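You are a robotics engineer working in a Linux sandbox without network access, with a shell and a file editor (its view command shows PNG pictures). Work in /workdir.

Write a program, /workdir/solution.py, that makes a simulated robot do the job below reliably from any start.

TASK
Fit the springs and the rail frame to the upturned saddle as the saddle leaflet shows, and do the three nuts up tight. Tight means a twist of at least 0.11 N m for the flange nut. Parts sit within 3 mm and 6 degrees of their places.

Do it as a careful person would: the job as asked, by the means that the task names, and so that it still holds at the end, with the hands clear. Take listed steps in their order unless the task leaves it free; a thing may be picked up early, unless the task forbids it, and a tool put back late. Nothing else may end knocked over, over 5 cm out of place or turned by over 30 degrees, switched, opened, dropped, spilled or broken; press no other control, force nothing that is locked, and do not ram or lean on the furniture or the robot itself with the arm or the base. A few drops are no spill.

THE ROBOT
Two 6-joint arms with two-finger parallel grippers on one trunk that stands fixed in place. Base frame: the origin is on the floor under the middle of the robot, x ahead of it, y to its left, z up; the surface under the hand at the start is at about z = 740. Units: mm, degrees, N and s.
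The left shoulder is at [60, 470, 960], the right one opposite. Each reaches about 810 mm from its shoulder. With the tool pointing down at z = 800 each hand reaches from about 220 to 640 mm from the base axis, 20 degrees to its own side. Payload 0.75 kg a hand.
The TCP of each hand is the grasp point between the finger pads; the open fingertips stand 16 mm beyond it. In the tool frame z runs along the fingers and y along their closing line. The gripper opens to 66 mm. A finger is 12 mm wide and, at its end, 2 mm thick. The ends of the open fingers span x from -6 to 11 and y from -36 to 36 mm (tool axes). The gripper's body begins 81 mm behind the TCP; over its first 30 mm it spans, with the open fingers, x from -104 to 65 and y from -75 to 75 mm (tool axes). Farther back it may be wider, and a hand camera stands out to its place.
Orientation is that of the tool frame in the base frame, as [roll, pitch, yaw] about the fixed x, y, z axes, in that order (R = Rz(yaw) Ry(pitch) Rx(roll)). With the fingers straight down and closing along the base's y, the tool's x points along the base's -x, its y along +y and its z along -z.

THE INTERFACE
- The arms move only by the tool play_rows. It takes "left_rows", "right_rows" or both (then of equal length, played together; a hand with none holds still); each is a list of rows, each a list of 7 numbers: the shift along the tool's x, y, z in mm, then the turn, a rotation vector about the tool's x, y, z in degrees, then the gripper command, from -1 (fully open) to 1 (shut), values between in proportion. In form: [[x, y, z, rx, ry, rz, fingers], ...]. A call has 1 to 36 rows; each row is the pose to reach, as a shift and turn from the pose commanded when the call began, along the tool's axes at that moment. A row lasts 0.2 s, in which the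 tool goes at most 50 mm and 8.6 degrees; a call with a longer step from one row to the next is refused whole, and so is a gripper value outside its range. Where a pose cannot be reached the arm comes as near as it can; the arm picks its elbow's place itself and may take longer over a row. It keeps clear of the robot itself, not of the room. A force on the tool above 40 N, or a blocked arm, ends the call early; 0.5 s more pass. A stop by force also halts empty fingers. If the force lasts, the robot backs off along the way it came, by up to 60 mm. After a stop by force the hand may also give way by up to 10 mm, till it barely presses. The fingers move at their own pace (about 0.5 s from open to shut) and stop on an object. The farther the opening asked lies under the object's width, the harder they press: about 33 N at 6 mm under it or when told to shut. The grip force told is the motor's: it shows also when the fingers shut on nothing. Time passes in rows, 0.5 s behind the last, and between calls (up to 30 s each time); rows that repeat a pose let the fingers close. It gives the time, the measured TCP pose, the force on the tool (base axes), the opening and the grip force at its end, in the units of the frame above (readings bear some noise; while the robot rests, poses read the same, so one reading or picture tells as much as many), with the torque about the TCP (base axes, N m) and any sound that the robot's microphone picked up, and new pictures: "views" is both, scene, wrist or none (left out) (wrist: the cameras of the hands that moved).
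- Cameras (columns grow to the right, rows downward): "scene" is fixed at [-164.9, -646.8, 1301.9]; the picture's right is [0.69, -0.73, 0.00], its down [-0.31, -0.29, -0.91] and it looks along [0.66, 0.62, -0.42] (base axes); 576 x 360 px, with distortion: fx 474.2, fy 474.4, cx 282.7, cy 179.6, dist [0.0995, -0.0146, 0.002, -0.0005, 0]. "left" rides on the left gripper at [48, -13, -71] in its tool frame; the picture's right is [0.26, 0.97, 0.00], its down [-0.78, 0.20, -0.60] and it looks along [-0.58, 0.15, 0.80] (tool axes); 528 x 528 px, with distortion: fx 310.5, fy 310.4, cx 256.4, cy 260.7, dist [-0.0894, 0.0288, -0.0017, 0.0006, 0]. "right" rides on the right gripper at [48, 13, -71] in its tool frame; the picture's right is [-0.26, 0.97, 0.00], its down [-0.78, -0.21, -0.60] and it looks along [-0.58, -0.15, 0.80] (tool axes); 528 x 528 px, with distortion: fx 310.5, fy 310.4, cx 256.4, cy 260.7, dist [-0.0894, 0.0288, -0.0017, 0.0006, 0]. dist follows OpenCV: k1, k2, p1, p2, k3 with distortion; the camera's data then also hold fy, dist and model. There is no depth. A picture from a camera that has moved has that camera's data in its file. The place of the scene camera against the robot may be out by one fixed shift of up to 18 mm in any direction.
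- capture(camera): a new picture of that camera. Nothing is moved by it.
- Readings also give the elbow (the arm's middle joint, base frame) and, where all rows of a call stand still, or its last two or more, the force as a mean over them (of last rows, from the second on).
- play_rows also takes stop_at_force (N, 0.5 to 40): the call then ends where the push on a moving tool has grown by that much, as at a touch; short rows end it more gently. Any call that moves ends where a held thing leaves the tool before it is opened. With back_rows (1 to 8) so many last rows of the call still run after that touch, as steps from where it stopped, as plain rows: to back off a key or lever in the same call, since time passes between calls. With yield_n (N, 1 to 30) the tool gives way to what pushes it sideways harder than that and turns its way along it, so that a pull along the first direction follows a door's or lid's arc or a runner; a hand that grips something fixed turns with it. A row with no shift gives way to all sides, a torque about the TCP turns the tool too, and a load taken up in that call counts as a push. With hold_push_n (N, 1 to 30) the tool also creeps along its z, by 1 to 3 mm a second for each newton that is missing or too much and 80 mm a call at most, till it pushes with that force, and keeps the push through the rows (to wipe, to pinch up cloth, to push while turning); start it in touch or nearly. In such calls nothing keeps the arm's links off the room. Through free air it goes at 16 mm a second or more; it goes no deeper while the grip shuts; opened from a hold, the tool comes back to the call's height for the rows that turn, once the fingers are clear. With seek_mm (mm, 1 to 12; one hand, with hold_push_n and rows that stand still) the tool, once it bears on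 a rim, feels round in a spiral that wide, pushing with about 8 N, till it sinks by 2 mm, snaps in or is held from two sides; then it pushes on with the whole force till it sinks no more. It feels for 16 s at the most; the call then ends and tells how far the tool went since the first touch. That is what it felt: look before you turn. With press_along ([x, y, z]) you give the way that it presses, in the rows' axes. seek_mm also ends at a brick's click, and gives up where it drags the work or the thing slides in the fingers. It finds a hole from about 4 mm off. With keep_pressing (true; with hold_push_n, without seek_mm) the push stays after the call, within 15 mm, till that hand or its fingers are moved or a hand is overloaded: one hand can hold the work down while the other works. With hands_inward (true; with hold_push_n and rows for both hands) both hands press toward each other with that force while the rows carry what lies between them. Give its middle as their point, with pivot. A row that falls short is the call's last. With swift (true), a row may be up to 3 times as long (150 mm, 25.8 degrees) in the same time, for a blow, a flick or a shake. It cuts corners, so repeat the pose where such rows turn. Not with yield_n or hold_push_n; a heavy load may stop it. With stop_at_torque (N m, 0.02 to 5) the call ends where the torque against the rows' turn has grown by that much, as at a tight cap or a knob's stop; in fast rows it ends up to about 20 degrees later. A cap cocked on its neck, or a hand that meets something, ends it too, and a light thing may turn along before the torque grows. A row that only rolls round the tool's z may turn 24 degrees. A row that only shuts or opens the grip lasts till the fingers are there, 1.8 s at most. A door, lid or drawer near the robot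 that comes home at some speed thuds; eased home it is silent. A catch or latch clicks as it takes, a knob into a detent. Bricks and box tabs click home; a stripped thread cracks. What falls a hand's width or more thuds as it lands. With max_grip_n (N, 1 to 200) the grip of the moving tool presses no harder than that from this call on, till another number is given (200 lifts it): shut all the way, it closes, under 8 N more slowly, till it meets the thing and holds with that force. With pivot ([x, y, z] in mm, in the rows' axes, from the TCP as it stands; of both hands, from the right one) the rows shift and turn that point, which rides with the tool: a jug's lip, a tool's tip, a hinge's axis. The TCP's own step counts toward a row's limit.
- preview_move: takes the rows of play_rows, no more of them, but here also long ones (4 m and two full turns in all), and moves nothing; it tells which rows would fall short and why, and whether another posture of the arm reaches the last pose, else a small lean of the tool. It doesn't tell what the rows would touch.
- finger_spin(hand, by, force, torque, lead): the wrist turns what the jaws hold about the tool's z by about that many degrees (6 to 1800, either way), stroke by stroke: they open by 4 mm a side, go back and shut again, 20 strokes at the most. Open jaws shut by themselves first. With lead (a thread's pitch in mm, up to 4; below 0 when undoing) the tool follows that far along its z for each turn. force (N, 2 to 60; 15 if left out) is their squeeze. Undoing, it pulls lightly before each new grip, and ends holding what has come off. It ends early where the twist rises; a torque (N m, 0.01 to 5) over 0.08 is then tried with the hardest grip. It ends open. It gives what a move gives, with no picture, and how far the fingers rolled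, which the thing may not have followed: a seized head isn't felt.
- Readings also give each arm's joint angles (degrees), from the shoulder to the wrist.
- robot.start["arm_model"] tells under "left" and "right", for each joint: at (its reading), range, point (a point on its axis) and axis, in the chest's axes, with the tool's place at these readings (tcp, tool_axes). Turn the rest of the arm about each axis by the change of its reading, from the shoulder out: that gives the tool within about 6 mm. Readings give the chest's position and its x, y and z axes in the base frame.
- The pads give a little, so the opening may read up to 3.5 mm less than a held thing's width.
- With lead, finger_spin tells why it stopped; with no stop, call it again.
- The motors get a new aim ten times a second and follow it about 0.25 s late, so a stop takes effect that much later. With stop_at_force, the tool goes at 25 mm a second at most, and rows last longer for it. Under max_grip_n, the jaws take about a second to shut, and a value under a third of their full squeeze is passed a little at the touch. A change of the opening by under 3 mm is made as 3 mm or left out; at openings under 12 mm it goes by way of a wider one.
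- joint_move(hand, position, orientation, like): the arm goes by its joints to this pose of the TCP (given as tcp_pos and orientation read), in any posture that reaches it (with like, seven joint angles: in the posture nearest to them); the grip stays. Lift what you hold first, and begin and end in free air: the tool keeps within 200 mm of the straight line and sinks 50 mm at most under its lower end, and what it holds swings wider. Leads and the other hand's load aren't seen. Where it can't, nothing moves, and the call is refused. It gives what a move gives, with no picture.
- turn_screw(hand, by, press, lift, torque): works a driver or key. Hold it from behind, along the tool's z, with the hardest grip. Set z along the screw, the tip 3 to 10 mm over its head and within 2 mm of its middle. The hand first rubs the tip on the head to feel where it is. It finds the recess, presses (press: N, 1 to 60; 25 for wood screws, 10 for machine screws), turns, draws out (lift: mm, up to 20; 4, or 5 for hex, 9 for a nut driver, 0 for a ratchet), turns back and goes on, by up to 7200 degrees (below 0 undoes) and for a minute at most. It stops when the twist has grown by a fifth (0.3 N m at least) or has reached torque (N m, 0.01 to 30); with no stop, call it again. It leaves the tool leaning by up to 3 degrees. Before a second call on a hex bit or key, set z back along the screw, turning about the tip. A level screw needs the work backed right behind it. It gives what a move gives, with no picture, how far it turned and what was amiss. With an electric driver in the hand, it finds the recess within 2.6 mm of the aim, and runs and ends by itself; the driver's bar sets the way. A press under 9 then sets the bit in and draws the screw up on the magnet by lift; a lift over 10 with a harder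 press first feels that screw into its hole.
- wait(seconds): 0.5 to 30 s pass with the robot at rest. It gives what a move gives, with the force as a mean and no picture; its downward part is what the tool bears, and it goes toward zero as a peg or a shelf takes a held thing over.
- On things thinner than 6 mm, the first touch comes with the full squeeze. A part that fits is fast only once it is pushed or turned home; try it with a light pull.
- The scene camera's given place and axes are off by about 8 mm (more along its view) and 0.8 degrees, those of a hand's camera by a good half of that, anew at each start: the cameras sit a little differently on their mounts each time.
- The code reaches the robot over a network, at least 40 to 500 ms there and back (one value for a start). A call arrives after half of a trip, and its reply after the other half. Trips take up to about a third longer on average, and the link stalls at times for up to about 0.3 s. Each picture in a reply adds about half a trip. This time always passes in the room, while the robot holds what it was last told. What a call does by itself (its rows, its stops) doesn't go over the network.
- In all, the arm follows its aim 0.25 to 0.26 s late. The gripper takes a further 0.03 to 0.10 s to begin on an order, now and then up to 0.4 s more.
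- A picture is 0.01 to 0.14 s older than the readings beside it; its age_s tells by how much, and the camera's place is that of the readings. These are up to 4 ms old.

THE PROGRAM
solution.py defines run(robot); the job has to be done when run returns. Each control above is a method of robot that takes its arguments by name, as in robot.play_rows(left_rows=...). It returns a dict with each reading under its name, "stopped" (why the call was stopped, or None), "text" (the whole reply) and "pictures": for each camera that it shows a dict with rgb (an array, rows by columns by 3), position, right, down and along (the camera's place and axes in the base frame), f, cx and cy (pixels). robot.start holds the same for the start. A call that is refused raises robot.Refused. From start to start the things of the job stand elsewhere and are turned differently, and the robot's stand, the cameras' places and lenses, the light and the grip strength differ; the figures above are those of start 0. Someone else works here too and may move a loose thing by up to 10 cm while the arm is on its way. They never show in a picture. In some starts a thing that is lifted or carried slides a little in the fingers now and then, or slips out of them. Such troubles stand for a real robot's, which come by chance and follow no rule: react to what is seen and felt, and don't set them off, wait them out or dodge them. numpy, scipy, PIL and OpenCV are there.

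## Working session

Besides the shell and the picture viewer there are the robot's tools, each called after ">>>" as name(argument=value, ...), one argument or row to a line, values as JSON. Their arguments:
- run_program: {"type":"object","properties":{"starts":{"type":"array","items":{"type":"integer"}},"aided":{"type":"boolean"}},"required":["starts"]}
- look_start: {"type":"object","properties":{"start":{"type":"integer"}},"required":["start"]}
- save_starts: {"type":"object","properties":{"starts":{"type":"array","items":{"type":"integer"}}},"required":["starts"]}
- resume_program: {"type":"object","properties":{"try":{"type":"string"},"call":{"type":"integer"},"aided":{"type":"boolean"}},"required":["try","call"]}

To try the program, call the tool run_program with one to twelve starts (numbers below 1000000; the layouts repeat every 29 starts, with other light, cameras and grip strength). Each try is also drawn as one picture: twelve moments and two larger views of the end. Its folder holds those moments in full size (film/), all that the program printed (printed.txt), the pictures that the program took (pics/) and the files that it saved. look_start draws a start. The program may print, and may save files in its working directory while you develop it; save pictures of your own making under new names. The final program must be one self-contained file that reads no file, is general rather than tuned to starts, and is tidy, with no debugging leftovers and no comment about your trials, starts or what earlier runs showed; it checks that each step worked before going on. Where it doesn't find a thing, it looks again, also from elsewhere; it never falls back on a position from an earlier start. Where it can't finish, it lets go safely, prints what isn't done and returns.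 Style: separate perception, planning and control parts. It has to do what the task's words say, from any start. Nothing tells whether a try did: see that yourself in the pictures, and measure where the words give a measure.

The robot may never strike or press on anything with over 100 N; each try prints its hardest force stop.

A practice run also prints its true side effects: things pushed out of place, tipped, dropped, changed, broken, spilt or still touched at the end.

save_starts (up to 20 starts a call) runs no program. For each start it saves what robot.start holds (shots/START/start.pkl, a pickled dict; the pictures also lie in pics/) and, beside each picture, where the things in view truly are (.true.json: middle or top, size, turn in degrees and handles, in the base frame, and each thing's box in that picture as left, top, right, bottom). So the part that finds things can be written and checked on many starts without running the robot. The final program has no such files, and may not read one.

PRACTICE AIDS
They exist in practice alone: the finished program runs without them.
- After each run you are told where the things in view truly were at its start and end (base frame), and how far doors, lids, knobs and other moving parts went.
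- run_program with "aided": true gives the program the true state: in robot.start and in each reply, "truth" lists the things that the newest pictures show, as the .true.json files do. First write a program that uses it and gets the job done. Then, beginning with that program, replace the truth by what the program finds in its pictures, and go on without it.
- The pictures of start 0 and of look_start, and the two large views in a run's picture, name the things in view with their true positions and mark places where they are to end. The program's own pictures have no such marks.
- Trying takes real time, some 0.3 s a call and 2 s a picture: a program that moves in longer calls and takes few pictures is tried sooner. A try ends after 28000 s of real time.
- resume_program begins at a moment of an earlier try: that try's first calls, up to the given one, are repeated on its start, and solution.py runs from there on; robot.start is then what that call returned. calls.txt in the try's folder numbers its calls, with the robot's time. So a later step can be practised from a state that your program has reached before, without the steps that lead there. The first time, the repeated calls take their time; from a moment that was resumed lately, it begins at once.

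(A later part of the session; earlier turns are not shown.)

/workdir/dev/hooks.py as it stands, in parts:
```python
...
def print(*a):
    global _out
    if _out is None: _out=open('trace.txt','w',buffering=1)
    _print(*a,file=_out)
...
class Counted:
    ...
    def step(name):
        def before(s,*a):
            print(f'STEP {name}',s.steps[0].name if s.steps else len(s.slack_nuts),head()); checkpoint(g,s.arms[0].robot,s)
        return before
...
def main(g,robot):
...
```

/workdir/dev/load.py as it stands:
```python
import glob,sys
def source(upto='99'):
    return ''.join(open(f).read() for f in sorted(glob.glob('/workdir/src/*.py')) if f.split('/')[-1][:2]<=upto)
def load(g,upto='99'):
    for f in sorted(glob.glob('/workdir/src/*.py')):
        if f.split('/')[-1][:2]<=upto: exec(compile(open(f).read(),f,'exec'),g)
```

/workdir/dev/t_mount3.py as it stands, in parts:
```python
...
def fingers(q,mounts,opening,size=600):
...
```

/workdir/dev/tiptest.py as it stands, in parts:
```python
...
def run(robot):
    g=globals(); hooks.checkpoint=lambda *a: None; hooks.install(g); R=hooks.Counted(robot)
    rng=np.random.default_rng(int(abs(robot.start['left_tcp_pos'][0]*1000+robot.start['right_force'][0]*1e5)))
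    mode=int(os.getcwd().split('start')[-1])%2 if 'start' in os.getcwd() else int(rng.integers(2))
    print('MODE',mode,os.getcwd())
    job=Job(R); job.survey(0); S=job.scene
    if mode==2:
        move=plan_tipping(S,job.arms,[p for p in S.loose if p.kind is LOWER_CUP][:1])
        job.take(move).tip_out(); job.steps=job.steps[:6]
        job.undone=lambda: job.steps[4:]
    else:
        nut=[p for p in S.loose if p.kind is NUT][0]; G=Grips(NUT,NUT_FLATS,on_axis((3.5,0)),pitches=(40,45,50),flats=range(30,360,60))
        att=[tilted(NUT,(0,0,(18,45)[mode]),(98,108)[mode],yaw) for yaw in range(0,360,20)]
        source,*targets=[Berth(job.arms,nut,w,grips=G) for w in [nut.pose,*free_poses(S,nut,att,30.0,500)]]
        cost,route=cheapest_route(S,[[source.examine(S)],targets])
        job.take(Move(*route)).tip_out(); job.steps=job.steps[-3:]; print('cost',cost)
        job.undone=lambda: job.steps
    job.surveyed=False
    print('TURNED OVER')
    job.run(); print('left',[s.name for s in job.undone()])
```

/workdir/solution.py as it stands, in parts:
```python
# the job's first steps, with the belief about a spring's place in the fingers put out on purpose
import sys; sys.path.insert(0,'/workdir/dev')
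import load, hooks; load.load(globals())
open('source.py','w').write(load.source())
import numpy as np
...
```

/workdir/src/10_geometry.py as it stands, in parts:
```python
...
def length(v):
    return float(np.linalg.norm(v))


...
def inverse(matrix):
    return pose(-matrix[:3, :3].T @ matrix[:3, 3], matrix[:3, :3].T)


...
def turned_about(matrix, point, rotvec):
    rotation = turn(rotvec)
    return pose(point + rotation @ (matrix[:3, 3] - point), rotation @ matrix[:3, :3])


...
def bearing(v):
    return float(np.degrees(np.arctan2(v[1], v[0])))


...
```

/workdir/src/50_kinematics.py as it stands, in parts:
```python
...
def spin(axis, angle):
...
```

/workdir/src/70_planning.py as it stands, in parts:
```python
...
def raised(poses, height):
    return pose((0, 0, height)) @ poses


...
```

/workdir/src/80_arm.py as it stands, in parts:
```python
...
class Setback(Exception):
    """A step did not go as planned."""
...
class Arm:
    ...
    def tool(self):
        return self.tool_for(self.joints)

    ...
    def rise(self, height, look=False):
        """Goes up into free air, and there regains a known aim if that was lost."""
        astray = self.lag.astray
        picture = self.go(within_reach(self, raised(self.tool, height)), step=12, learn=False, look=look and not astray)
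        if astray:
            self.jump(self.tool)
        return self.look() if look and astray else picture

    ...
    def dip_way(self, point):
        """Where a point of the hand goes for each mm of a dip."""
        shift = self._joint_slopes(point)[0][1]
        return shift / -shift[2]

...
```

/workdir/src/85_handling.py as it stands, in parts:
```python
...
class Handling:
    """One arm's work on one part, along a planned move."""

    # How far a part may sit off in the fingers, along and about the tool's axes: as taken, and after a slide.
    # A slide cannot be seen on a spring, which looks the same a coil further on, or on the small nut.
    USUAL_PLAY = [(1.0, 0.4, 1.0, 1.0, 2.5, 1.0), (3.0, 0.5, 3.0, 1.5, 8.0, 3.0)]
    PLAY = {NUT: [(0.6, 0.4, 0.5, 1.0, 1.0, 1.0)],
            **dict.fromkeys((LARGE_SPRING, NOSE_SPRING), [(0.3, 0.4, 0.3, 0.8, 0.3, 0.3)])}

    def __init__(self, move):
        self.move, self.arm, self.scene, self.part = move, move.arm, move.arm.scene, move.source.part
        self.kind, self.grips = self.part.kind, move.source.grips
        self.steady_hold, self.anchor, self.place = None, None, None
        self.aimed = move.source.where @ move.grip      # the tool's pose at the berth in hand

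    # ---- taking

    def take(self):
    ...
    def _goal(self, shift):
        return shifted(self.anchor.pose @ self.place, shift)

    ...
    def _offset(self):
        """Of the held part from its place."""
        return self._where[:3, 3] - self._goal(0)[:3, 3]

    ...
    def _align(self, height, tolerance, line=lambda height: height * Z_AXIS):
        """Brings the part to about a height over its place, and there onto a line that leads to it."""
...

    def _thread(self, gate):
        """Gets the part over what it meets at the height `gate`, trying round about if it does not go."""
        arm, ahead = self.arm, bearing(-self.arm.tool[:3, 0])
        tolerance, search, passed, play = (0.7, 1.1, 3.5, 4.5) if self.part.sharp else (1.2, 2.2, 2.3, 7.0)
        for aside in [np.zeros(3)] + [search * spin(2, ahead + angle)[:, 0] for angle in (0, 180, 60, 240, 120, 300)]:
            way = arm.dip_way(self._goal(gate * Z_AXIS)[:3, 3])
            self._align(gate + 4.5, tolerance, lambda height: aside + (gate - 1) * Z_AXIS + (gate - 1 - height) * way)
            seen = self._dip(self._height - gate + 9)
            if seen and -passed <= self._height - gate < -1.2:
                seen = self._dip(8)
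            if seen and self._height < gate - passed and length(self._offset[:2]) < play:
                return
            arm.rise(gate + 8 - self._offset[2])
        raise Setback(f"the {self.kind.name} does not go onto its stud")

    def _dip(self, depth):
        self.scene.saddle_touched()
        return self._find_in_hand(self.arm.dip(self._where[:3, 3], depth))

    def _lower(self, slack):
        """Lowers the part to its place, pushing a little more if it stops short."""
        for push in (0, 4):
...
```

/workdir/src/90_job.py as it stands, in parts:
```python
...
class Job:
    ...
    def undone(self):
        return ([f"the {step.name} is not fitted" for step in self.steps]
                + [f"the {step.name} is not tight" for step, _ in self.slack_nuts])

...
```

```bash
cd /workdir && sed -n 215,245p src/40_kit.py; for s in 275 252 253 254; do echo == $s; grep -A22 HOOKING runs/044_start$s/trace.txt | grep -v "fit(\|see#" | cut -c1-190; done; for s in 252 253 254; do echo == $s;  grep -n "STEP\|SAY\|JOB\|PLAN\|INJECTED\|HOOKING\|ON SADDLE\|TEXT" runs/044_start$s/trace.txt | cut -c1-200 | tail -n +8; done
```

```text
        return [self.pose, flipped] if self.lying and not self.sharp else [self.pose]


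class Step:
    """A part and its place in the saddle's frame.

    gates: the heights over that place at which it has to pass over something, the highest first;
    drop: the height at which it is let go.
    """

    def __init__(self, kind, stud, z, collar=None, drop=0.0):
        x, y, tip = STUD_TIPS[stud]
        self.kind, self.drop, self.tried = kind, drop, False
        self.place = pose({FRAME: (0, 0, z), BRACE: (0, y, z)}.get(kind, (x, y, z)))
        self.gates = [tip - z] + ([collar] if collar else [])
        self.name = kind.name if kind.period > 60 else f"{kind.name} on the {('near', 'far', 'nose')[stud]} stud"


def leaflet_steps():
    """The parts in the order in which the leaflet puts them on."""
    rear = (1, 0)
    return ([Step(LOWER_CUP, stud, PLATE_TOP, drop=4.8) for stud in rear]
            + [Step(LARGE_SPRING, stud, 26.3, collar=6.0) for stud in rear]
            + [Step(UPPER_CUP, stud, 80.2) for stud in rear]
            + [Step(NOSE_SPRING, 2, 22.7, collar=7.3), Step(FRAME, 0, 89.2), Step(BRACE, 0, 92.2)]
            + [Step(NUT, stud, STUD_TIPS[stud, 2] - NUT_SLIDES) for stud in (*rear, 2)])


# ======================================================================================
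# The hand, in the tool's frame
# ======================================================================================
== 275
HOOKING
  r c305 t1003 rt1021 tip [34.3 81.9 150.5] err [-0.9 0.1 -0.9 -0.1 0.1 -0.1] q [39 -46 64 24 52 -49] F [-2 -2 -4] tw -0.02 op 38.9
  r c306 t1005 rt1022 tip [33.7 20.1 146.9] err [-0.5 -1.6 -3.6 -0.3 0.3 -0.2] q [33 -53 76 27 50 -58] F [-1 -0 -4] tw 0.00 op 38.9
  r c307 t1007 rt1024 tip [32.3 18.8 165.9] err [-1.2 -1.2 -3.8 -0.3 0.3 0.2] q [33 -54 74 26 54 -56] F [-3 -2 -4] tw -0.01 op 38.9
  r c308 t1013 rt1032 tip [73.3 -0.6 72.1] err [0.3 -2.6 2.2 -0.2 -0.3 -0.1] q [28 -43 76 34 42 -70] F [-3 -0 -1] tw 0.07 op 38.9
  _align [9.0, 4.0]
  r c309 t1015 rt1035 tip [72.9 2.5 39.8] err [-0.1 0.4 1.0 -0.0 -0.2 -0.0] q [29 -40 76 38 38 -74] F [-0 0 -2] tw 0.07 op 38.9
    IN HAND True hold [-1.4 -0.2 -4.6 0.5 0.1 -0.0] miss [-0.4 -0.1 -9.6 0.1 0.4 0.1]
  _lower [1.0]
  r c310 t1018 rt1039 tip [73.2 3.7 34.2] err [0.5 1.4 4.2 0.4 -0.3 -0.2] q [29 -39 76 39 38 -75] F [-1 -1 2] tw 0.01 op 38.9
    IN HAND True hold [-1.4 -0.2 -4.6 0.5 0.1 -0.0] miss [-0.6 -1.9 -4.3 -0.5 0.2 0.2]
  r c311 t1020 rt1046 tip [75.3 5.3 33.9] err [2.5 2.9 7.9 0.7 -0.6 -0.2] q [29 -39 76 39 37 -76] F [-9 -4 3] tw -0.07 op 38.6
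    IN HAND True hold [-1.3 0.2 -4.6 0.3 0.1 0.0] miss [-2.6 -3.5 -3.9 -0.7 0.5 0.2]
  _let_go []
  r c312 t1022 rt1049 tip [75.3 6.0 34.2] err [0.1 0.6 0.3 0.1 0.1 0.1] q [29 -38 76 39 38 -76] F [-6 -2 -2] tw 0.05 op 38.6
  set_opening 57 c313 t1023 rt1051 -> 56.6 gf 0.0
  r c314 t1026 rt1053 tip [74.9 6.8 79.7] err [-0.5 0.8 0.3 0.2 -0.0 -0.0] q [29 -43 75 35 42 -70] F [3 2 -2] tw 0.09 op 56.6
== 252
HOOKING
  l c213 t547 rt708 tip [-85.8 79.8 135.9] err [0.0 1.2 -6.1 0.3 0.1 0.1] q [-54 -34 40 -4 76 8] F [6 -8 -3] tw -0.01 op 38.8
  l c214 t550 rt711 tip [-94.8 31.3 123.7] err [-2.5 0.9 -9.8 0.7 0.4 -0.3] q [-57 -16 7 -3 91 5] F [-1 0 -5] tw -0.02 op 37.7
  l c215 t552 rt713 tip [-94.5 32.6 164.2] err [0.4 1.2 -5.7 0.6 0.4 0.1] q [-57 -28 23 -3 82 5] F [7 -10 -0] tw 0.01 op 37.7
  l c216 t558 rt722 tip [-59.7 186.4 70.6] err [-0.4 0.7 0.7 0.1 0.1 0.1] q [-45 -44 72 -3 53 2] F [1 -1 -1] tw -0.02 op 37.7
  _align [9.0, 4.0]
  l c217 t561 rt727 tip [-58.7 184.2 39.9] err [0.6 -1.3 1.1 -0.4 -0.2 0.2] q [-45 -41 73 -3 49 2] F [5 -5 0] tw 0.00 op 37.7
    IN HAND False hold [0.6 0.3 -4.5 0.4 0.3 0.1] miss [-1.7 0.3 -9.8 0.2 0.2 -0.1]
  _lower [1.0]
  l c218 t563 rt734 tip [-55.4 183.7 38.7] err [3.7 -1.7 8.9 -0.7 -0.9 0.2] q [-45 -41 73 -2 48 1] F [2 -0 5] tw 0.00 op 37.7
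    IN HAND True hold [0.6 0.3 -4.5 0.4 0.3 0.1] miss [-4.3 2.5 -8.7 0.7 0.9 -0.2]
  l c219 t565 rt742 tip [-54.3 182.3 37.4] err [4.7 -3.1 11.6 -1.0 -1.1 -0.2] q [-45 -41 73 -3 47 2] F [3 -1 9] tw -0.05 op 37.7
    IN HAND True hold [0.4 0.3 -4.5 0.1 0.2 0.1] miss [-6.0 4.3 -7.6 0.9 1.4 0.2]
  _let_go []
  l c220 t567 rt747 tip [-54.0 181.9 37.3] err [0.1 -0.1 -0.1 -0.0 -0.1 0.1] q [-45 -41 73 -3 47 2] F [8 -7 1] tw 0.07 op 37.7
  set_opening 57 c221 t569 rt751 -> 56.4 gf 0.1
  l c222 t571 rt753 tip [-54.5 182.7 79.7] err [-0.3 1.0 -2.6 0.4 0.3 -0.1] q [-45 -45 71 -3 53 2] F [2 -2 -2] tw -0.04 op 56.4
== 253
HOOKING
  l c230 t591 rt927 tip [-85.8 78.1 138.0] err [-0.0 1.0 -3.4 0.3 0.2 0.1] q [-58 -30 33 1 69 -1] F [8 -11 -0] tw -0.04 op 37.8
  l c231 t594 rt930 tip [-97.6 39.6 129.6] err [0.1 0.5 -3.6 0.2 0.1 0.0] q [-61 -13 3 2 83 -4] F [2 -6 -2] tw 0.00 op 37.8
  l c232 t596 rt932 tip [-98.7 39.6 160.1] err [-1.0 -0.2 -9.2 0.7 0.5 -0.3] q [-61 -24 20 2 73 -4] F [4 -7 -5] tw -0.02 op 37.8
  l c233 t602 rt941 tip [-58.6 189.6 69.0] err [1.0 2.5 -0.3 0.1 -0.0 0.0] q [-48 -42 70 -4 45 13] F [-2 2 -2] tw 0.05 op 37.8
  _align [9.0, 4.0]
  l c234 t604 rt945 tip [-57.8 186.1 40.9] err [1.9 -0.8 2.7 -0.3 -0.1 0.1] q [-48 -38 70 -5 41 13] F [2 -3 -0] tw -0.07 op 37.8
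    IN HAND True hold [-2.3 0.0 -4.6 -0.6 -0.1 0.1] miss [-2.5 -0.0 -11.8 0.1 0.1 -0.1]
  _lower [1.0]
  l c235 t606 rt951 tip [-55.1 183.5 39.8] err [4.4 -3.2 10.6 -0.9 -0.8 0.3] q [-48 -38 70 -5 39 13] F [-3 3 6] tw 0.07 op 37.8
    IN HAND True hold [-2.4 0.1 -4.7 -0.8 -0.2 0.1] miss [-5.3 4.4 -10.8 1.0 1.0 -0.4]
  l c236 t609 rt959 tip [-53.7 180.9 39.3] err [5.7 -5.8 14.2 -1.5 -1.5 0.4] q [-48 -38 70 -5 39 13] F [1 -0 6] tw 0.04 op 37.8
    IN HAND True hold [-2.6 0.2 -4.8 -0.9 -0.2 0.1] miss [-6.8 7.2 -10.1 1.5 1.6 -0.4]
  _let_go []
  l c237 t610 rt963 tip [-54.0 180.9 38.9] err [-0.2 0.1 -0.0 0.2 -0.1 -0.0] q [-48 -38 70 -5 39 13] F [-1 1 -1] tw 0.01 op 37.8
  set_opening 57 c238 t611 rt965 -> 56.6 gf 0.0
  l c239 t614 rt969 tip [-55.8 180.9 81.0] err [-0.7 1.1 -3.1 0.1 0.1 -0.1] q [-48 -42 69 -5 44 12] F [-2 2 -2] tw -0.03 op 56.6
== 254
HOOKING
  l c210 t642 rt857 tip [-84.4 75.5 137.1] err [0.1 0.5 -3.6 0.0 -0.0 -0.2] q [-54 -31 35 -1 79 11] F [11 -15 0] tw 0.01 op 37.6
  l c211 t645 rt860 tip [-94.6 33.0 139.8] err [0.6 0.1 7.2 -0.4 -0.3 0.0] q [-58 -14 0 -1 95 8] F [-4 6 -1] tw 0.05 op 37.4
  l c212 t647 rt863 tip [-94.2 34.2 162.9] err [0.4 0.9 -5.7 0.6 0.2 0.0] q [-57 -27 23 -1 82 8] F [-1 1 -5] tw -0.02 op 37.4
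  l c213 t654 rt871 tip [-60.8 189.3 66.4] err [-1.2 3.2 -2.2 0.5 0.3 0.2] q [-46 -43 71 1 54 4] F [-5 6 -4] tw -0.05 op 37.4
  _align [9.0, 4.0]
  l c214 t656 rt875 tip [-59.0 185.4 38.9] err [0.6 -0.5 1.4 -0.3 -0.1 -0.1] q [-46 -40 72 1 50 4] F [0 1 -2] tw -0.06 op 37.4
    IN HAND False hold [0.1 0.2 -5.7 0.6 0.3 -0.1] miss [-0.8 0.1 -10.6 0.2 0.0 0.0]
  _lower [1.0]
  l c215 t659 rt881 tip [-55.9 183.6 37.5] err [3.4 -2.1 9.1 -0.7 -0.8 0.1] q [-46 -40 72 1 49 4] F [0 -0 5] tw -0.02 op 37.4
    IN HAND False hold [0.1 0.2 -5.7 0.6 0.3 -0.1] miss [-3.9 2.3 -8.9 0.6 0.7 -0.0]
  l c216 t661 rt888 tip [-54.5 182.1 37.6] err [4.7 -3.5 13.1 -1.1 -1.3 0.1] q [-46 -40 72 1 48 4] F [-4 5 9] tw 0.04 op 37.4
    IN HAND True hold [0.1 0.2 -5.7 0.6 0.3 -0.1] miss [-5.9 4.3 -9.0 1.1 1.3 -0.0]
  _let_go []
  l c217 t663 rt893 tip [-54.4 182.0 37.5] err [-0.0 -0.1 -0.0 -0.0 0.0 0.1] q [-46 -40 72 1 48 3] F [-1 -0 -2] tw -0.04 op 37.4
  set_opening 57 c218 t664 rt895 -> 57.6 gf 0.1
  l c219 t667 rt899 tip [-53.6 181.4 80.9] err [0.8 -0.5 -1.8 -0.1 0.1 0.3] q [-46 -44 70 1 54 3] F [7 -8 -1] tw -0.04 op 57.6
== 252
167:PLAN lower spring cup left cost 1.1+2.2 pitch 10->10 yaw -30->-30 from [28.2 313.7 0.0] to [-85.7 79.6 28.0]
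218:  ON SADDLE lower spring cup [0.0 0.0 0.0 0.0 0.0 0.0]
219:STEP fit large spring on the far stud c73 t195 rt195
221:PLAN large spring right cost 0.8+0.7 pitch 25->25 yaw 30->45 from [-177.1 123.6 -9.0] to [34.0 79.7 26.3]
240:INJECTED
392:SAY c119 t297 rt377 Setback: the large spring does not go onto its stud.
393:JOB recover c119 t297 rt377
418:STEP fit large spring on the far stud c128 t319 rt409
419:JOB inspect c128 t319 rt409
427:  ON SADDLE large spring None
428:JOB survey c131 t329 rt416
463:PLAN large spring right cost 0.9+1.1 pitch 30->30 yaw 15->75 from [74.1 2.6 0.0] to [34.0 79.8 26.3]
518:  ON SADDLE large spring [0.0 0.0 0.0 0.0 0.0 0.0]
519:STEP fit large spring on the near stud c164 t439 rt504
521:PLAN large spring left cost 0.4+0.2 pitch 10->10 yaw -15->-60 from [-175.0 267.7 -9.0] to [-86.2 80.2 26.3]
540:INJECTED
701:SAY c212 t544 rt705 Setback: the large spring does not go onto its stud.
702:JOB recover c212 t544 rt705
703:HOOKING
729:SAY c222 t571 rt754 Setback: the large spring is not where it was.
730:JOB recover c222 t571 rt754
732:STEP fit large spring on the near stud c223 t574 rt755
733:JOB inspect c223 t574 rt755
741:  ON SADDLE large spring None
742:JOB survey c226 t585 rt764
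775:PLAN large spring left cost 7.9+3.1 pitch 29->65 yaw 122->16 from [-27.0 143.5 19.8] to [-87.1 78.1 26.3]
836:  ON SADDLE large spring [0.0 0.0 0.0 0.0 0.0 0.0]
837:JOB stand_clear c264 t713 rt893
838:JOB recover c264 t713 rt893
== 253
152:PLAN lower spring cup left cost 1.5+3.4 pitch 20->20 yaw -15->-30 from [23.9 306.6 0.0] to [-84.5 79.9 28.0]
218:  ON SADDLE lower spring cup [0.0 0.0 0.0 0.0 0.0 0.0]
219:STEP fit large spring on the far stud c76 t222 rt217
221:PLAN large spring right cost 0.9+0.3 pitch 20->20 yaw 15->45 from [-178.1 55.0 -9.0] to [34.2 80.4 26.3]
238:INJECTED
454:SAY c136 t346 rt517 Setback: the large spring does not go onto its stud.
455:JOB recover c136 t346 rt517
480:STEP fit large spring on the far stud c145 t369 rt560
481:JOB inspect c145 t369 rt560
489:  ON SADDLE large spring None
490:JOB survey c148 t380 rt567
525:PLAN large spring right cost 0.3+0.6 pitch 20->20 yaw 30->15 from [77.5 3.4 0.0] to [33.7 80.3 26.3]
593:  ON SADDLE large spring [0.0 0.0 0.0 0.0 0.0 0.0]
594:STEP fit large spring on the near stud c185 t493 rt695
596:PLAN large spring left cost 1.2+0.7 pitch 20->20 yaw -105->-60 from [-162.9 387.9 -9.0] to [-86.2 81.0 26.3]
613:INJECTED
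760:SAY c229 t588 rt924 Setback: the large spring does not go onto its stud.
761:JOB recover c229 t588 rt924
762:HOOKING
788:SAY c239 t614 rt969 Setback: the large spring is not where it was.
789:JOB recover c239 t614 rt969
791:STEP fit large spring on the near stud c240 t617 rt971
792:JOB inspect c240 t617 rt971
800:  ON SADDLE large spring None
801:JOB survey c243 t628 rt979
836:PLAN large spring left cost 6.6+3.0 pitch 15->0 yaw -71->180 from [-51.8 195.3 19.8] to [-66.0 272.0 19.8]
865:PLAN large spring left cost 0.9+0.9 pitch 60->30 yaw 179->-89 from [-63.1 268.7 19.8] to [-87.0 77.6 26.3]
916:  ON SADDLE large spring [0.0 0.0 0.0 0.0 0.0 0.0]
917:JOB stand_clear c289 t781 rt1144
918:JOB recover c289 t781 rt1144
== 254
150:PLAN lower spring cup left cost 1.1+2.3 pitch 10->10 yaw -15->-30 from [30.5 304.3 0.0] to [-84.7 80.3 28.0]
192:  ON SADDLE lower spring cup [0.0 0.0 0.0 0.0 0.0 0.0]
193:STEP fit large spring on the far stud c71 t243 rt226
195:PLAN large spring right cost 0.7+0.7 pitch 30->30 yaw 30->45 from [114.0 -12.7 0.0] to [35.2 79.9 26.3]
210:INJECTED
350:SAY c112 t347 rt449 Setback: the large spring does not go onto its stud.
351:JOB recover c112 t347 rt449
376:STEP fit large spring on the far stud c121 t372 rt491
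377:JOB inspect c121 t372 rt491
385:  ON SADDLE large spring None
386:JOB survey c124 t383 rt497
424:PLAN large spring right cost 0.8+1.2 pitch 30->30 yaw 16->15 from [74.3 3.8 0.0] to [33.9 78.8 26.3]
494:  ON SADDLE large spring [0.0 0.0 0.0 0.0 0.0 0.0]
495:STEP fit large spring on the near stud c163 t524 rt648
497:PLAN large spring left cost 0.6+0.4 pitch 10->10 yaw 30->-60 from [-126.6 397.9 -9.0] to [-85.8 79.2 26.3]
514:INJECTED
667:SAY c209 t639 rt854 Setback: the large spring does not go onto its stud.
668:JOB recover c209 t639 rt854
669:HOOKING
695:SAY c219 t667 rt899 Setback: the large spring is not where it was.
696:JOB recover c219 t667 rt899
698:STEP fit large spring on the near stud c220 t670 rt901
699:JOB inspect c220 t670 rt901
707:  ON SADDLE large spring None
708:JOB survey c223 t682 rt909
741:PLAN large spring left cost 0.2+0.3 pitch 7->15 yaw -15->-30 from [-67.4 195.5 4.2] to [-86.6 78.4 26.3]
746:SAY c239 t752 rt968 Setback: the large spring is not where it was.
747:JOB recover c239 t752 rt968
749:STEP fit large spring on the near stud c240 t755 rt970
750:JOB inspect c240 t755 rt970
758:  ON SADDLE large spring None
759:JOB survey c243 t768 rt979
785:PLAN large spring left cost 0.5+0.3 pitch 3->15 yaw 15->-30 from [-67.4 195.3 4.2] to [-86.5 78.5 26.3]
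790:SAY c256 t819 rt1021 Setback: the large spring is not where it was.
791:JOB recover c256 t819 rt1021
793:STEP fit large spring on the near stud c257 t822 rt1023
794:JOB inspect c257 t822 rt1023
802:  ON SADDLE large spring None
803:JOB survey c260 t836 rt1031
829:PLAN large spring left cost 0.7+0.3 pitch 19->15 yaw -72->-30 from [-67.5 195.2 4.2] to [-86.5 78.5 26.3]
925:  ON SADDLE large spring [0.0 0.0 0.0 0.0 0.0 0.0]
926:JOB stand_clear c299 t956 rt1169
927:JOB recover c299 t956 rt1169
```

```bash
cd /workdir && python3 - <<'E'
p='src/85_handling.py'; s=open(p).read()
old=s[s.index("    def _thread(self, gate):"):s.index("    def _dip(self, depth):")]
new='''    def _thread(self, gate):
        """Gets the part over what it meets at the height `gate`, trying round about if it does not go.

        A spring that stops just over its place time after time is home, and has slid in the fingers.
        """
        arm, ahead = self.arm, bearing(-self.arm.tool[:3, 0])
        tolerance, search, passed, play = (0.7, 1.1, 3.5, 4.5) if self.part.sharp else (1.2, 2.2, 2.3, 7.0)
        asides = [np.zeros(3)] + [search * spin(2, ahead + angle)[:, 0] for angle in (0, 180, 60, 240, 120, 300)]
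        for failures, aside in enumerate(asides):
            way = arm.dip_way(self._goal(gate * Z_AXIS)[:3, 3])
            self._align(gate + 4.5, tolerance, lambda height: aside + (gate - 1) * Z_AXIS + (gate - 1 - height) * way)
            seen = self._dip(self._height - gate + 9)
            if seen and -passed <= self._height - gate < -1.2:
                seen = self._dip(8)
            home = not self.part.sharp and failures > 2 and self._height < self.UNSEEN_SLIDE
            if seen and (home or self._height < gate - passed) and length(self._offset[:2]) < play:
                return
            arm.rise(gate + 8 - self._offset[2])
        raise Setback(f"the {self.kind.name} does not go onto its stud")

'''
s=s.replace(old,new)
s=s.replace('''            **dict.fromkeys((LARGE_SPRING, NOSE_SPRING), [(0.3, 0.4, 0.3, 0.8, 0.3, 0.3)])}
''','''            **dict.fromkeys((LARGE_SPRING, NOSE_SPRING), [(0.3, 0.4, 0.3, 0.8, 0.3, 0.3)])}
    UNSEEN_SLIDE = 7.5
''')
open(p,'w').write(s)
E
sed -n 1,60p runs/033_start219/trace.txt >/dev/null; grep -n "SAY" runs/033_start219/trace.txt | head; python3 - <<'E'
import re
L=open('/workdir/runs/033_start219/trace.txt').read().split('\n')
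for i,l in enumerate(L):
    if '_dip' in l:
        for m in L[i:i+6]:
            if 'IN HAND' in m:
                z=float(m.split('miss [')[1].split()[2])
                if -15<z<0: print(i,m[:140])
                break
E
```

```text
393:SAY c109 t305 rt600 Setback: the large spring does not go onto its stud.
1270:SAY c429 t1219 rt3039 The saddle is assembled and its three nuts are tight.
265     IN HAND True hold [0.4 -0.9 1.2 1.2 -0.0 0.1] miss [-1.1 -0.4 -4.5 -0.4 -0.4 -0.0]
270     IN HAND True hold [0.5 -1.1 1.3 1.2 -0.0 0.1] miss [-0.9 -0.6 -4.4 -0.6 -0.3 -0.3]
285     IN HAND True hold [0.4 -1.1 1.2 1.2 -0.0 0.1] miss [-1.5 0.6 -4.6 -0.9 -0.1 -0.2]
290     IN HAND True hold [0.4 -1.0 1.2 1.2 -0.0 0.1] miss [-1.4 -0.6 -4.5 -1.3 -0.1 -0.4]
301     IN HAND True hold [0.5 -1.0 1.2 1.2 -0.0 0.1] miss [0.9 -0.4 -4.1 -0.4 -0.0 0.0]
306     IN HAND True hold [0.5 -1.0 1.3 1.2 0.0 0.1] miss [0.3 1.0 -4.1 -0.2 0.2 0.0]
321     IN HAND True hold [0.5 -1.1 1.2 1.3 -0.0 0.1] miss [-3.2 0.9 -4.1 -0.6 0.1 -0.0]
326     IN HAND True hold [0.5 -0.9 1.2 1.2 0.0 0.1] miss [-4.2 2.3 -4.1 -0.5 0.4 -0.0]
341     IN HAND True hold [0.5 -0.8 1.2 1.1 -0.0 0.1] miss [2.0 -0.5 -4.1 -0.6 -0.3 -0.4]
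346     IN HAND True hold [0.5 -0.8 1.3 1.0 -0.0 0.1] miss [1.8 -0.1 -4.2 -0.6 -0.1 -0.5]
357     IN HAND True hold [0.5 -0.9 1.2 1.2 0.0 0.1] miss [0.0 -2.4 -4.2 -0.4 -0.4 -0.1]
362     IN HAND True hold [0.5 -1.0 1.2 1.2 -0.0 0.1] miss [-0.1 -2.5 -4.1 -0.4 -0.3 -0.3]
381     IN HAND True hold [0.4 -1.0 1.2 1.2 -0.0 0.1] miss [1.2 1.8 -4.1 -0.2 -0.8 -0.3]
386     IN HAND True hold [0.5 -0.9 1.2 1.2 -0.0 0.1] miss [0.9 1.9 -4.0 -0.2 -0.8 -0.2]
498     IN HAND True hold [-0.3 0.4 0.4 -0.7 -0.3 -0.1] miss [-1.4 -0.6 -5.4 0.6 0.0 0.3]
669     IN HAND True hold [-0.5 -0.3 -0.3 -0.1 0.0 0.1] miss [0.3 -0.2 -0.3 0.5 -0.9 -0.4]
734     IN HAND True hold [0.2 0.7 1.1 -1.1 0.5 -0.3] miss [0.7 1.2 -13.0 0.4 -1.2 -0.2]
807     IN HAND True hold [-0.7 -0.0 -0.9 -0.2 0.1 -0.0] miss [1.5 -0.6 -7.4 -1.1 -0.7 -0.0]
851     IN HAND True hold [1.5 0.2 1.2 -0.2 0.3 0.2] miss [-1.7 0.0 -7.3 0.3 -0.4 0.2]
968     IN HAND True hold [1.3 -0.5 1.3 0.1 -0.0 0.1] miss [-1.1 0.1 -0.7 0.7 -0.6 -0.4]
```

```bash
cd /workdir && sed -n 215,262p runs/033_start219/trace.txt | cut -c1-200; sed -n 393,470p runs/033_start219/trace.txt | grep -v "see#" | cut -c1-200
```

```text
PLAN large spring left cost 1.9+0.4 pitch 4->15 yaw 76->-60 from [-150.8 388.1 -4.0] to [-85.7 79.2 26.3]
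  l c65 t205 rt347 tip [-150.9 409.1 83.4] err [0.6 -1.6 1.2 -0.1 -0.2 -0.3] q [-45 -77 122 7 42 -124] F [3 -4 -1] tw -0.06 op 66.0
  see#65 left share 0.61 n 49 d [0.2 0.7 0.0 0.3 -0.2 -0.5] |u| 1.0 sd [1.40 1.51 1.34] saddle [-0.2 -0.4 0.4]
    fit(pin_down) #65 share 0.56 n 161 d [4.2 0.7 -2.0 2.5 -2.4 -0.0] at [-146.6 388.8 -6.1] tilt [-2.9 11.9]
    fit(_resight) #65 share 0.42 n 125 d [-0.5 -2.7 0.0 0.0 0.0 0.0] at [-150.0 399.1 -9.0] tilt [0.0 -0.0]
    fit(_resight) #65 share 0.44 n 161 d [0.4 0.3 0.0 0.0 0.0 0.0] at [-149.4 386.2 -4.0] tilt [0.0 14.3]
  l c66 t208 rt349 tip [-149.7 400.3 47.0] err [-0.5 0.8 0.6 0.1 -0.1 0.4] q [-46 -69 122 7 36 -126] F [-2 0 -2] tw 0.07 op 57.0
  see#66 left share 0.50 n 52 d [-0.1 -0.4 0.0 0.2 -0.1 -0.2] |u| 0.8 sd [1.14 1.14 1.24] saddle [-0.2 -0.4 0.4]
    fit(pin_down) #66 share 0.44 n 161 d [2.0 0.0 -0.2 0.0 -1.4 -0.0] at [-147.4 386.2 -4.2] tilt [-1.4 14.3]
    fit(_resight) #66 share 0.44 n 121 d [-0.8 -3.6 0.0 0.0 0.0 0.0] at [-149.4 399.2 -9.0] tilt [0.0 0.0]
    fit(_resight) #66 share 0.41 n 161 d [0.4 0.0 0.0 0.0 0.0 0.0] at [-148.4 386.1 -4.0] tilt [0.0 14.3]
  l c67 t210 rt352 tip [-149.0 399.4 26.2] err [0.4 -0.0 1.1 -0.0 0.1 0.3] q [-52 -60 113 19 47 -140] F [-2 2 -0] tw -0.01 op 57.0
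  set_opening 0 c68 t212 rt354 -> 39.3 gf 32.7
  l c69 t214 rt357 tip [-148.9 398.7 56.5] err [-0.3 -0.5 0.1 -0.2 0.0 -0.3] q [-52 -65 113 17 52 -138] F [1 -2 -3] tw 0.03 op 39.3
  see#69 left share 0.74 n 32 d [-0.4 0.5 -0.1 0.1 0.1 0.1] |u| 0.4 sd [1.21 0.99 1.34] saddle [-0.2 -0.4 0.4]
    fit(_find_in_hand) #69 share 0.27 n 115 d [0.1 -0.2 -0.2 -0.0 -0.1 -0.0] at [-149.0 398.1 20.9] tilt [-0.1 0.2]
    IN HAND hold [0.5 -0.2 1.3 0.3 -0.1 0.2]
  l c70 t220 rt366 tip [-84.9 80.0 164.1] err [0.6 1.3 -1.7 0.3 0.3 0.1] q [-63 -33 35 3 75 -4] F [2 -4 -2] tw -0.01 op 39.3
  _thread [85.9]
  _align [90.4, 1.2]
  l c71 t222 rt369 tip [-84.1 78.7 151.9] err [0.9 0.8 -0.3 -0.1 0.0 0.1] q [-63 -33 37 3 72 -4] F [0 -0 -1] tw 0.02 op 39.3
  see#71 left share 0.67 n 742 d [-1.0 -1.8 2.1 -0.3 0.1 0.2] |u| 1.8 sd [0.42 0.29 0.36] saddle [-0.3 -0.3 0.5]
    fit(_find_in_hand) #71 share 0.26 n 115 d [-0.1 -0.2 0.2 0.0 -0.1 0.0] at [-85.5 76.8 118.8] tilt [0.0 0.3]
    IN HAND True hold [0.2 -0.2 1.0 0.1 -0.1 0.2] miss [-0.4 2.4 -92.5 0.3 -0.0 -0.2]
  l c72 t224 rt372 tip [-84.3 78.3 153.9] err [0.6 0.4 0.1 0.1 -0.2 -0.0] q [-63 -33 37 4 73 -4] F [3 -5 -1] tw -0.02 op 39.3
  see#72 left share 0.68 n 742 d [-0.0 0.1 0.1 0.1 -0.0 0.0] |u| 1.0 sd [0.32 0.21 0.29] saddle [-0.3 -0.3 0.5]
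    fit(_find_in_hand) #72 share 0.26 n 116 d [-0.1 -0.1 0.2 0.0 -0.1 0.0] at [-84.5 78.6 118.9] tilt [-0.3 -0.2]
    IN HAND True hold [0.1 -0.3 0.9 -0.0 -0.1 0.2] miss [-1.5 0.5 -92.6 -0.2 0.3 -0.2]
  _dip [15.7]
  l c73 t227 rt381 tip [-84.5 79.9 137.9] err [0.5 -0.0 -0.3 -0.0 -0.3 -0.0] q [-63 -32 37 4 72 -4] F [-2 5 -5] tw -0.04 op 39.3
  see#73 left share 0.70 n 826 d [0.1 -0.6 0.2 -0.2 0.0 0.1] |u| 1.3 sd [0.28 0.22 0.27] saddle [-0.3 -0.2 0.6]
    fit(_find_in_hand) #73 share 0.24 n 116 d [-0.3 -0.1 -0.0 -0.1 0.0 -0.0] at [-85.0 80.2 102.9] tilt [0.2 -1.2]
    IN HAND True hold [0.1 -0.3 0.9 -0.0 -0.1 0.2] miss [-1.3 -1.0 -76.8 -1.3 -0.1 -0.1]
  _thread [6.0]
  _align [10.5, 1.2]
  l c74 t230 rt388 tip [-85.0 77.9 69.6] err [-0.1 -0.1 -2.1 0.2 0.1 -0.0] q [-63 -29 45 4 60 -4] F [-2 4 -2] tw -0.03 op 39.3
  see#74 left share 0.68 n 720 d [-0.9 -0.8 0.1 -0.1 -0.0 -0.0] |u| 1.9 sd [0.16 0.16 0.16] saddle [-0.3 -0.2 0.5]
    fit(_find_in_hand) #74 share 0.26 n 105 d [-0.4 -0.3 0.0 -0.3 0.5 -0.1] at [-86.7 77.1 34.5] tilt [0.6 0.2]
    IN HAND True hold [0.2 -0.6 1.0 0.6 -0.1 0.2] miss [0.7 2.2 -8.2 0.2 -0.6 0.1]
  l c75 t232 rt391 tip [-86.1 77.6 69.6] err [-1.2 -0.7 0.1 -0.2 0.3 -0.0] q [-63 -29 45 4 60 -4] F [2 -3 -2] tw 0.02 op 39.3
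  see#75 left share 0.69 n 717 d [-0.3 0.4 -0.2 0.1 0.0 -0.0] |u| 1.8 sd [0.13 0.13 0.14] saddle [-0.4 -0.2 0.4]
    fit(_find_in_hand) #75 share 0.29 n 105 d [-0.4 -0.2 -0.0 -0.2 0.4 -0.1] at [-87.4 78.1 34.2] tilt [0.9 0.0]
    IN HAND True hold [0.3 -0.8 1.1 0.9 -0.1 0.1] miss [1.5 1.2 -7.9 0.0 -0.9 0.1]
  l c76 t234 rt394 tip [-84.5 78.2 68.8] err [0.3 0.4 -3.3 0.0 0.3 0.2] q [-63 -29 45 4 60 -5] F [3 -6 -3] tw 0.01 op 39.3
  see#76 left share 0.68 n 701 d [-0.1 -0.2 0.1 -0.1 -0.0 0.0] |u| 0.7 sd [0.12 0.13 0.14] saddle [-0.4 -0.3 0.4]
    fit(_find_in_hand) #76 share 0.31 n 105 d [-0.3 -0.2 0.1 -0.3 0.4 -0.1] at [-85.1 78.2 33.7] tilt [0.4 0.1]
    IN HAND True hold [0.3 -0.8 1.1 1.0 -0.1 0.1] miss [-0.8 1.1 -7.4 0.1 -0.4 -0.1]
  l c77 t235 rt397 tip [-83.8 78.7 69.9] err [1.0 0.9 -2.2 0.1 0.1 0.1] q [-63 -29 45 5 60 -5] F [5 -11 -2] tw 0.01 op 39.3
SAY c109 t305 rt600 Setback: the large spring does not go onto its stud.
JOB recover c109 t305 rt600
  l c110 t308 rt604 tip [-87.8 78.8 157.9] err [-1.3 0.8 -2.5 0.3 0.1 -0.0] q [-63 -33 35 4 75 -5] F [0 -2 -2] tw 0.02 op 39.3
  l c111 t316 rt620 tip [-60.3 188.6 75.7] err [-1.0 1.3 0.4 0.3 0.2 0.1] q [-54 -46 75 2 47 5] F [-2 2 -1] tw -0.03 op 39.1
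  _align [9.0, 4.0]
  l c112 t318 rt624 tip [-59.1 187.3 43.8] err [0.4 0.6 -0.7 0.1 -0.1 0.1] q [-54 -42 76 2 42 5] F [-0 1 -4] tw 0.05 op 39.1
    fit(_find_in_hand) #112 share 0.33 n 114 d [-0.5 -0.2 -0.0 -0.3 0.5 -0.1] at [-61.0 186.3 7.8] tilt [0.0 -0.0]
    IN HAND True hold [0.5 -1.0 1.2 1.3 -0.0 0.1] miss [1.0 0.7 -7.8 -0.0 -0.0 -0.1]
  _lower [1.0]
  l c113 t320 rt628 tip [-59.4 185.8 35.1] err [0.0 -0.9 -0.4 -0.1 -0.0 0.0] q [-54 -41 76 2 41 5] F [1 -1 -2] tw -0.08 op 39.1
    fit(_find_in_hand) #113 share 0.34 n 114 d [-0.5 -0.1 -0.0 -0.3 0.5 -0.1] at [-60.0 186.1 -0.4] tilt [-0.1 0.0]
    IN HAND True hold [0.5 -1.0 1.1 1.2 -0.0 0.1] miss [-0.0 0.9 0.4 0.0 0.1 -0.0]
  _let_go []
  l c114 t321 rt629 tip [-59.4 185.7 35.2] err [0.1 -0.1 0.2 -0.0 0.0 -0.0] q [-54 -41 76 2 41 5] F [-4 6 -2] tw -0.05 op 39.1
  set_opening 57 c115 t323 rt632 -> 57.1 gf 0.1
  l c116 t325 rt635 tip [-60.2 185.5 78.8] err [-1.3 -0.1 -1.7 -0.1 0.1 -0.3] q [-54 -46 75 2 47 6] F [0 -1 -2] tw -0.07 op 57.1
    fit(pin_down) #116 share 0.29 n 161 d [0.4 1.4 -0.3 0.2 -0.4 0.0] at [-59.6 187.5 -0.8] tilt [-0.5 -0.2]
    fit(_resight) #116 share 0.52 n 161 d [-2.9 7.9 0.0 0.0 0.0 0.0] at [-63.4 195.6 0.0] tilt [0.0 0.0]
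  l c117 t328 rt638 tip [-60.7 186.4 134.2] err [-1.0 0.2 -0.8 -0.0 0.0 0.0] q [-54 -50 71 2 55 5] F [-1 2 -2] tw -0.06 op 57.1
STEP fit large spring on the near stud c117 t328 rt638
JOB inspect c117 t328 rt638
  l c118 t332 rt642 tip [-63.8 125.6 161.9] err [-0.9 1.1 1.0 0.2 -0.1 -0.3] q [-52 -36 42 -16 77 67] F [0 -1 -1] tw 0.01 op 66.0
  l c119 t335 rt646 tip [-102.0 112.8 167.0] err [0.4 0.9 -1.7 0.1 0.1 -0.2] q [-62 -39 45 3 76 -1] F [-2 7 -4] tw -0.03 op 66.0
  l c120 t339 rt649 tip [-135.1 86.0 160.0] err [0.1 -0.1 -0.8 -0.1 0.1 0.1] q [-73 -36 42 21 77 -69] F [0 -2 -1] tw 0.03 op 66.0
    fit(find_on_saddle) #118 share 0.19 n 426 d [-6.2 -1.9 -4.5 -8.7 -1.6 -0.0] at [-92.1 78.1 21.8] tilt [-1.6 8.6]
  ON SADDLE large spring None
JOB survey c120 t339 rt650
  l c121 t343 rt654 tip [-140.3 169.2 203.2] err [-0.0 0.2 -0.8 0.1 0.0 0.2] q [-63 -43 44 3 95 -1] F [2 -2 -1] tw -0.03 op 66.0
  l c122 t345 rt657 tip [4.9 198.6 186.2] err [-2.4 0.1 0.1 0.1 0.3 -0.1] q [-48 -42 45 3 78 -1] F [-8 10 -4] tw -0.04 op 66.0
  l c123 t348 rt660 tip [34.5 335.2 203.7] err [0.8 0.4 -0.9 0.1 -0.1 -0.0] q [-35 -46 48 3 93 -1] F [2 -0 -2] tw -0.01 op 66.0
  l c124 t351 rt663 tip [-148.0 362.5 203.7] err [1.2 0.1 -1.3 -0.0 0.1 0.2] q [-49 -76 94 2 78 -1] F [5 -6 1] tw 0.03 op 66.0
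  l c125 t354 rt666 tip [-129.2 525.5 240.9] err [0.4 0.3 0.6 0.2 0.2 -0.0] q [-20 -96 108 3 79 -21] F [3 -1 1] tw 0.01 op 66.0
  r c126 t358 rt669 tip [-151.1 -95.2 211.6] err [-0.8 -1.7 -0.6 -0.2 0.1 -0.1] q [48 -80 96 -1 77 1] F [-4 -5 -3] tw -0.07 op 66.0
  r c127 t361 rt673 tip [40.6 -65.3 217.2] err [-1.7 -0.6 4.9 0.1 -0.1 0.2] q [34 -48 49 -1 92 1] F [-11 -7 -5] tw -0.01 op 66.0
  r c128 t364 rt676 tip [26.2 -249.2 210.4] err [0.5 0.0 -2.0 -0.2 0.1 0.1] q [12 -65 77 -1 82 1] F [4 1 -0] tw -0.06 op 66.0
  r c129 t367 rt679 tip [-144.6 -305.8 210.4] err [0.5 -0.6 -1.8 0.1 0.6 0.1] q [7 -97 115 -1 77 0] F [2 -0 -2] tw -0.01 op 66.0
  r c130 t372 rt683 tip [-134.1 77.3 110.3] err [-0.8 0.5 1.0 0.2 0.0 0.3] q [67 -54 82 -17 56 74] F [2 8 -0] tw -0.01 op 66.0
  r c131 t375 rt687 tip [-95.9 64.6 121.0] err [-0.9 -1.1 1.3 -0.1 0.0 -0.1] q [56 -45 63 -1 76 1] F [1 1 -1] tw 0.03 op 66.0
  r c132 t379 rt691 tip [-69.8 34.0 109.2] err [0.3 0.0 0.0 0.0 -0.1 0.1] q [46 -54 82 15 55 -73] F [2 2 -1] tw -0.04 op 66.0
  SIGHTED rail frame far 1 r[-86 -341 27]t12:0.78 r[-131 -341 29]t8:0.13 r[-19 -3 52]t10:0.11 r[-165 325 22]t4:0.10
  FOUND rail frame [-82.9 -340.6 14.3] [-7 -12 78]
  SIGHTED large spring far 1 l[-63 196 30]t0:0.63 l[-219 -97 20]t2:0.18 l[-222 -131 21]t3:0.17 l[-250 -95 -180]t90:0.18
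  FOUND large spring [-63.0 196.5 0.0] [-0 0 -0]
  SIGHTED lower spring cup far 2 u[-95 330 8]t0:0.80 u[-20 330 8]t0:0.78 u[-224 -208 5]t1:0.41 u[-225 -132 -0]t1:0.19 u[-217 -266 8]t2:0.12
  FOUND upper spring cup [-95.0 330.3 4.0] [0 0 0]
  FOUND upper spring cup [-19.7 330.3 4.0] [0 -0 0]
  SIGHTED cross brace far 1 c[71 286 11]t0:0.91 c[71 257 12]t1:0.51 c[-215 -190 9]t2:0.19 c[-217 -229 9]t1:0.17
  FOUND cross brace [70.8 285.9 9.0] [0 0 90]
  SIGHTED nose spring far 1 n[-171 263 11]t0:0.61 n[-170 263 11]t0:0.60 n[-170 260 3]t90:0.45 n[-177 278 3]t90:0.45
  FOUND nose spring [-170.7 263.3 -9.0] [0 -0 0]
  SIGHTED flange nut far 3 f[76 -239 14]t0:0.62 f[75 -301 14]t0:0.63 f[75 -177 14]t0:0.60
  FOUND flange nut [75.5 -239.2 8.0] [-0 -0 -1]
  FOUND flange nut [75.4 -301.2 8.0] [-0 -0 -1]
  FOUND flange nut [75.4 -176.8 8.0] [-0 0 4]
PLAN large spring right cost 0.2+0.2 pitch 15->15 yaw 60->60 from [-63.0 196.5 0.0] to [-85.9 79.8 26.3]
  r c133 t401 rt727 tip [-62.4 195.5 89.3] err [0.5 -1.1 0.4 -0.0 0.0 -0.1] q [61 -31 44 -1 61 1] F [3 6 1] tw 0.07 op 66.0
    fit(pin_down) #133 share 0.65 n 161 d [1.6 1.2 -1.1 1.2 -2.0 0.0] at [-61.4 197.7 -1.1] tilt [-2.0 -1.2]
    fit(_resight) #133 share 0.61 n 161 d [0.3 0.0 0.0 0.0 0.0 0.0] at [-63.7 195.9 0.0] tilt [-0.0 0.0]
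  r c134 t404 rt730 tip [-62.5 196.6 52.7] err [1.0 0.3 0.4 -0.0 -0.0 -0.1] q [61 -28 46 -1 56 1] F [3 6 -1] tw 0.07 op 57.0
```

```bash
cd /workdir && cat > dev/slidetest.py <<'E'
# the job's first steps, with the belief about a spring's place in the fingers put out on purpose
import sys; sys.path.insert(0,'/workdir/dev')
import load, hooks; load.load(globals())
open('source.py','w').write(load.source())
import numpy as np
DONE=set(); RNG=[None]
_put=Handling.put_on
def put_on(s,step):
    a=s.arm
    if s.kind in (LARGE_SPRING,NOSE_SPRING) and step.name not in DONE:
        DONE.add(step.name)
        if 'far' in step.name:
            d=RNG[0].uniform(4,7); a.hold=s.steady_hold=inverse(a.tool)@raised(a.tool@a.hold,d); hooks.print('INJECTED slide',d)
        else:
            d=RNG[0].choice([-1,1])*RNG[0].uniform(7,12); a.hold=s.steady_hold=turned_about(a.hold,FINGERTIP,d*Y_AXIS); hooks.print('INJECTED tilt',d)
    return _put(s,step)
Handling.put_on=put_on
def run_job(robot):
    RNG[0]=np.random.default_rng(int(abs(robot.start['left_tcp_pos'][0])*10))
    job=Job(robot); job.steps=job.steps[:4]; job.run(); hooks._print('undone',job.undone())
def run(robot): hooks.main(globals(),robot)
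E
cp dev/slidetest.py solution.py
```

```text
(no output)
```

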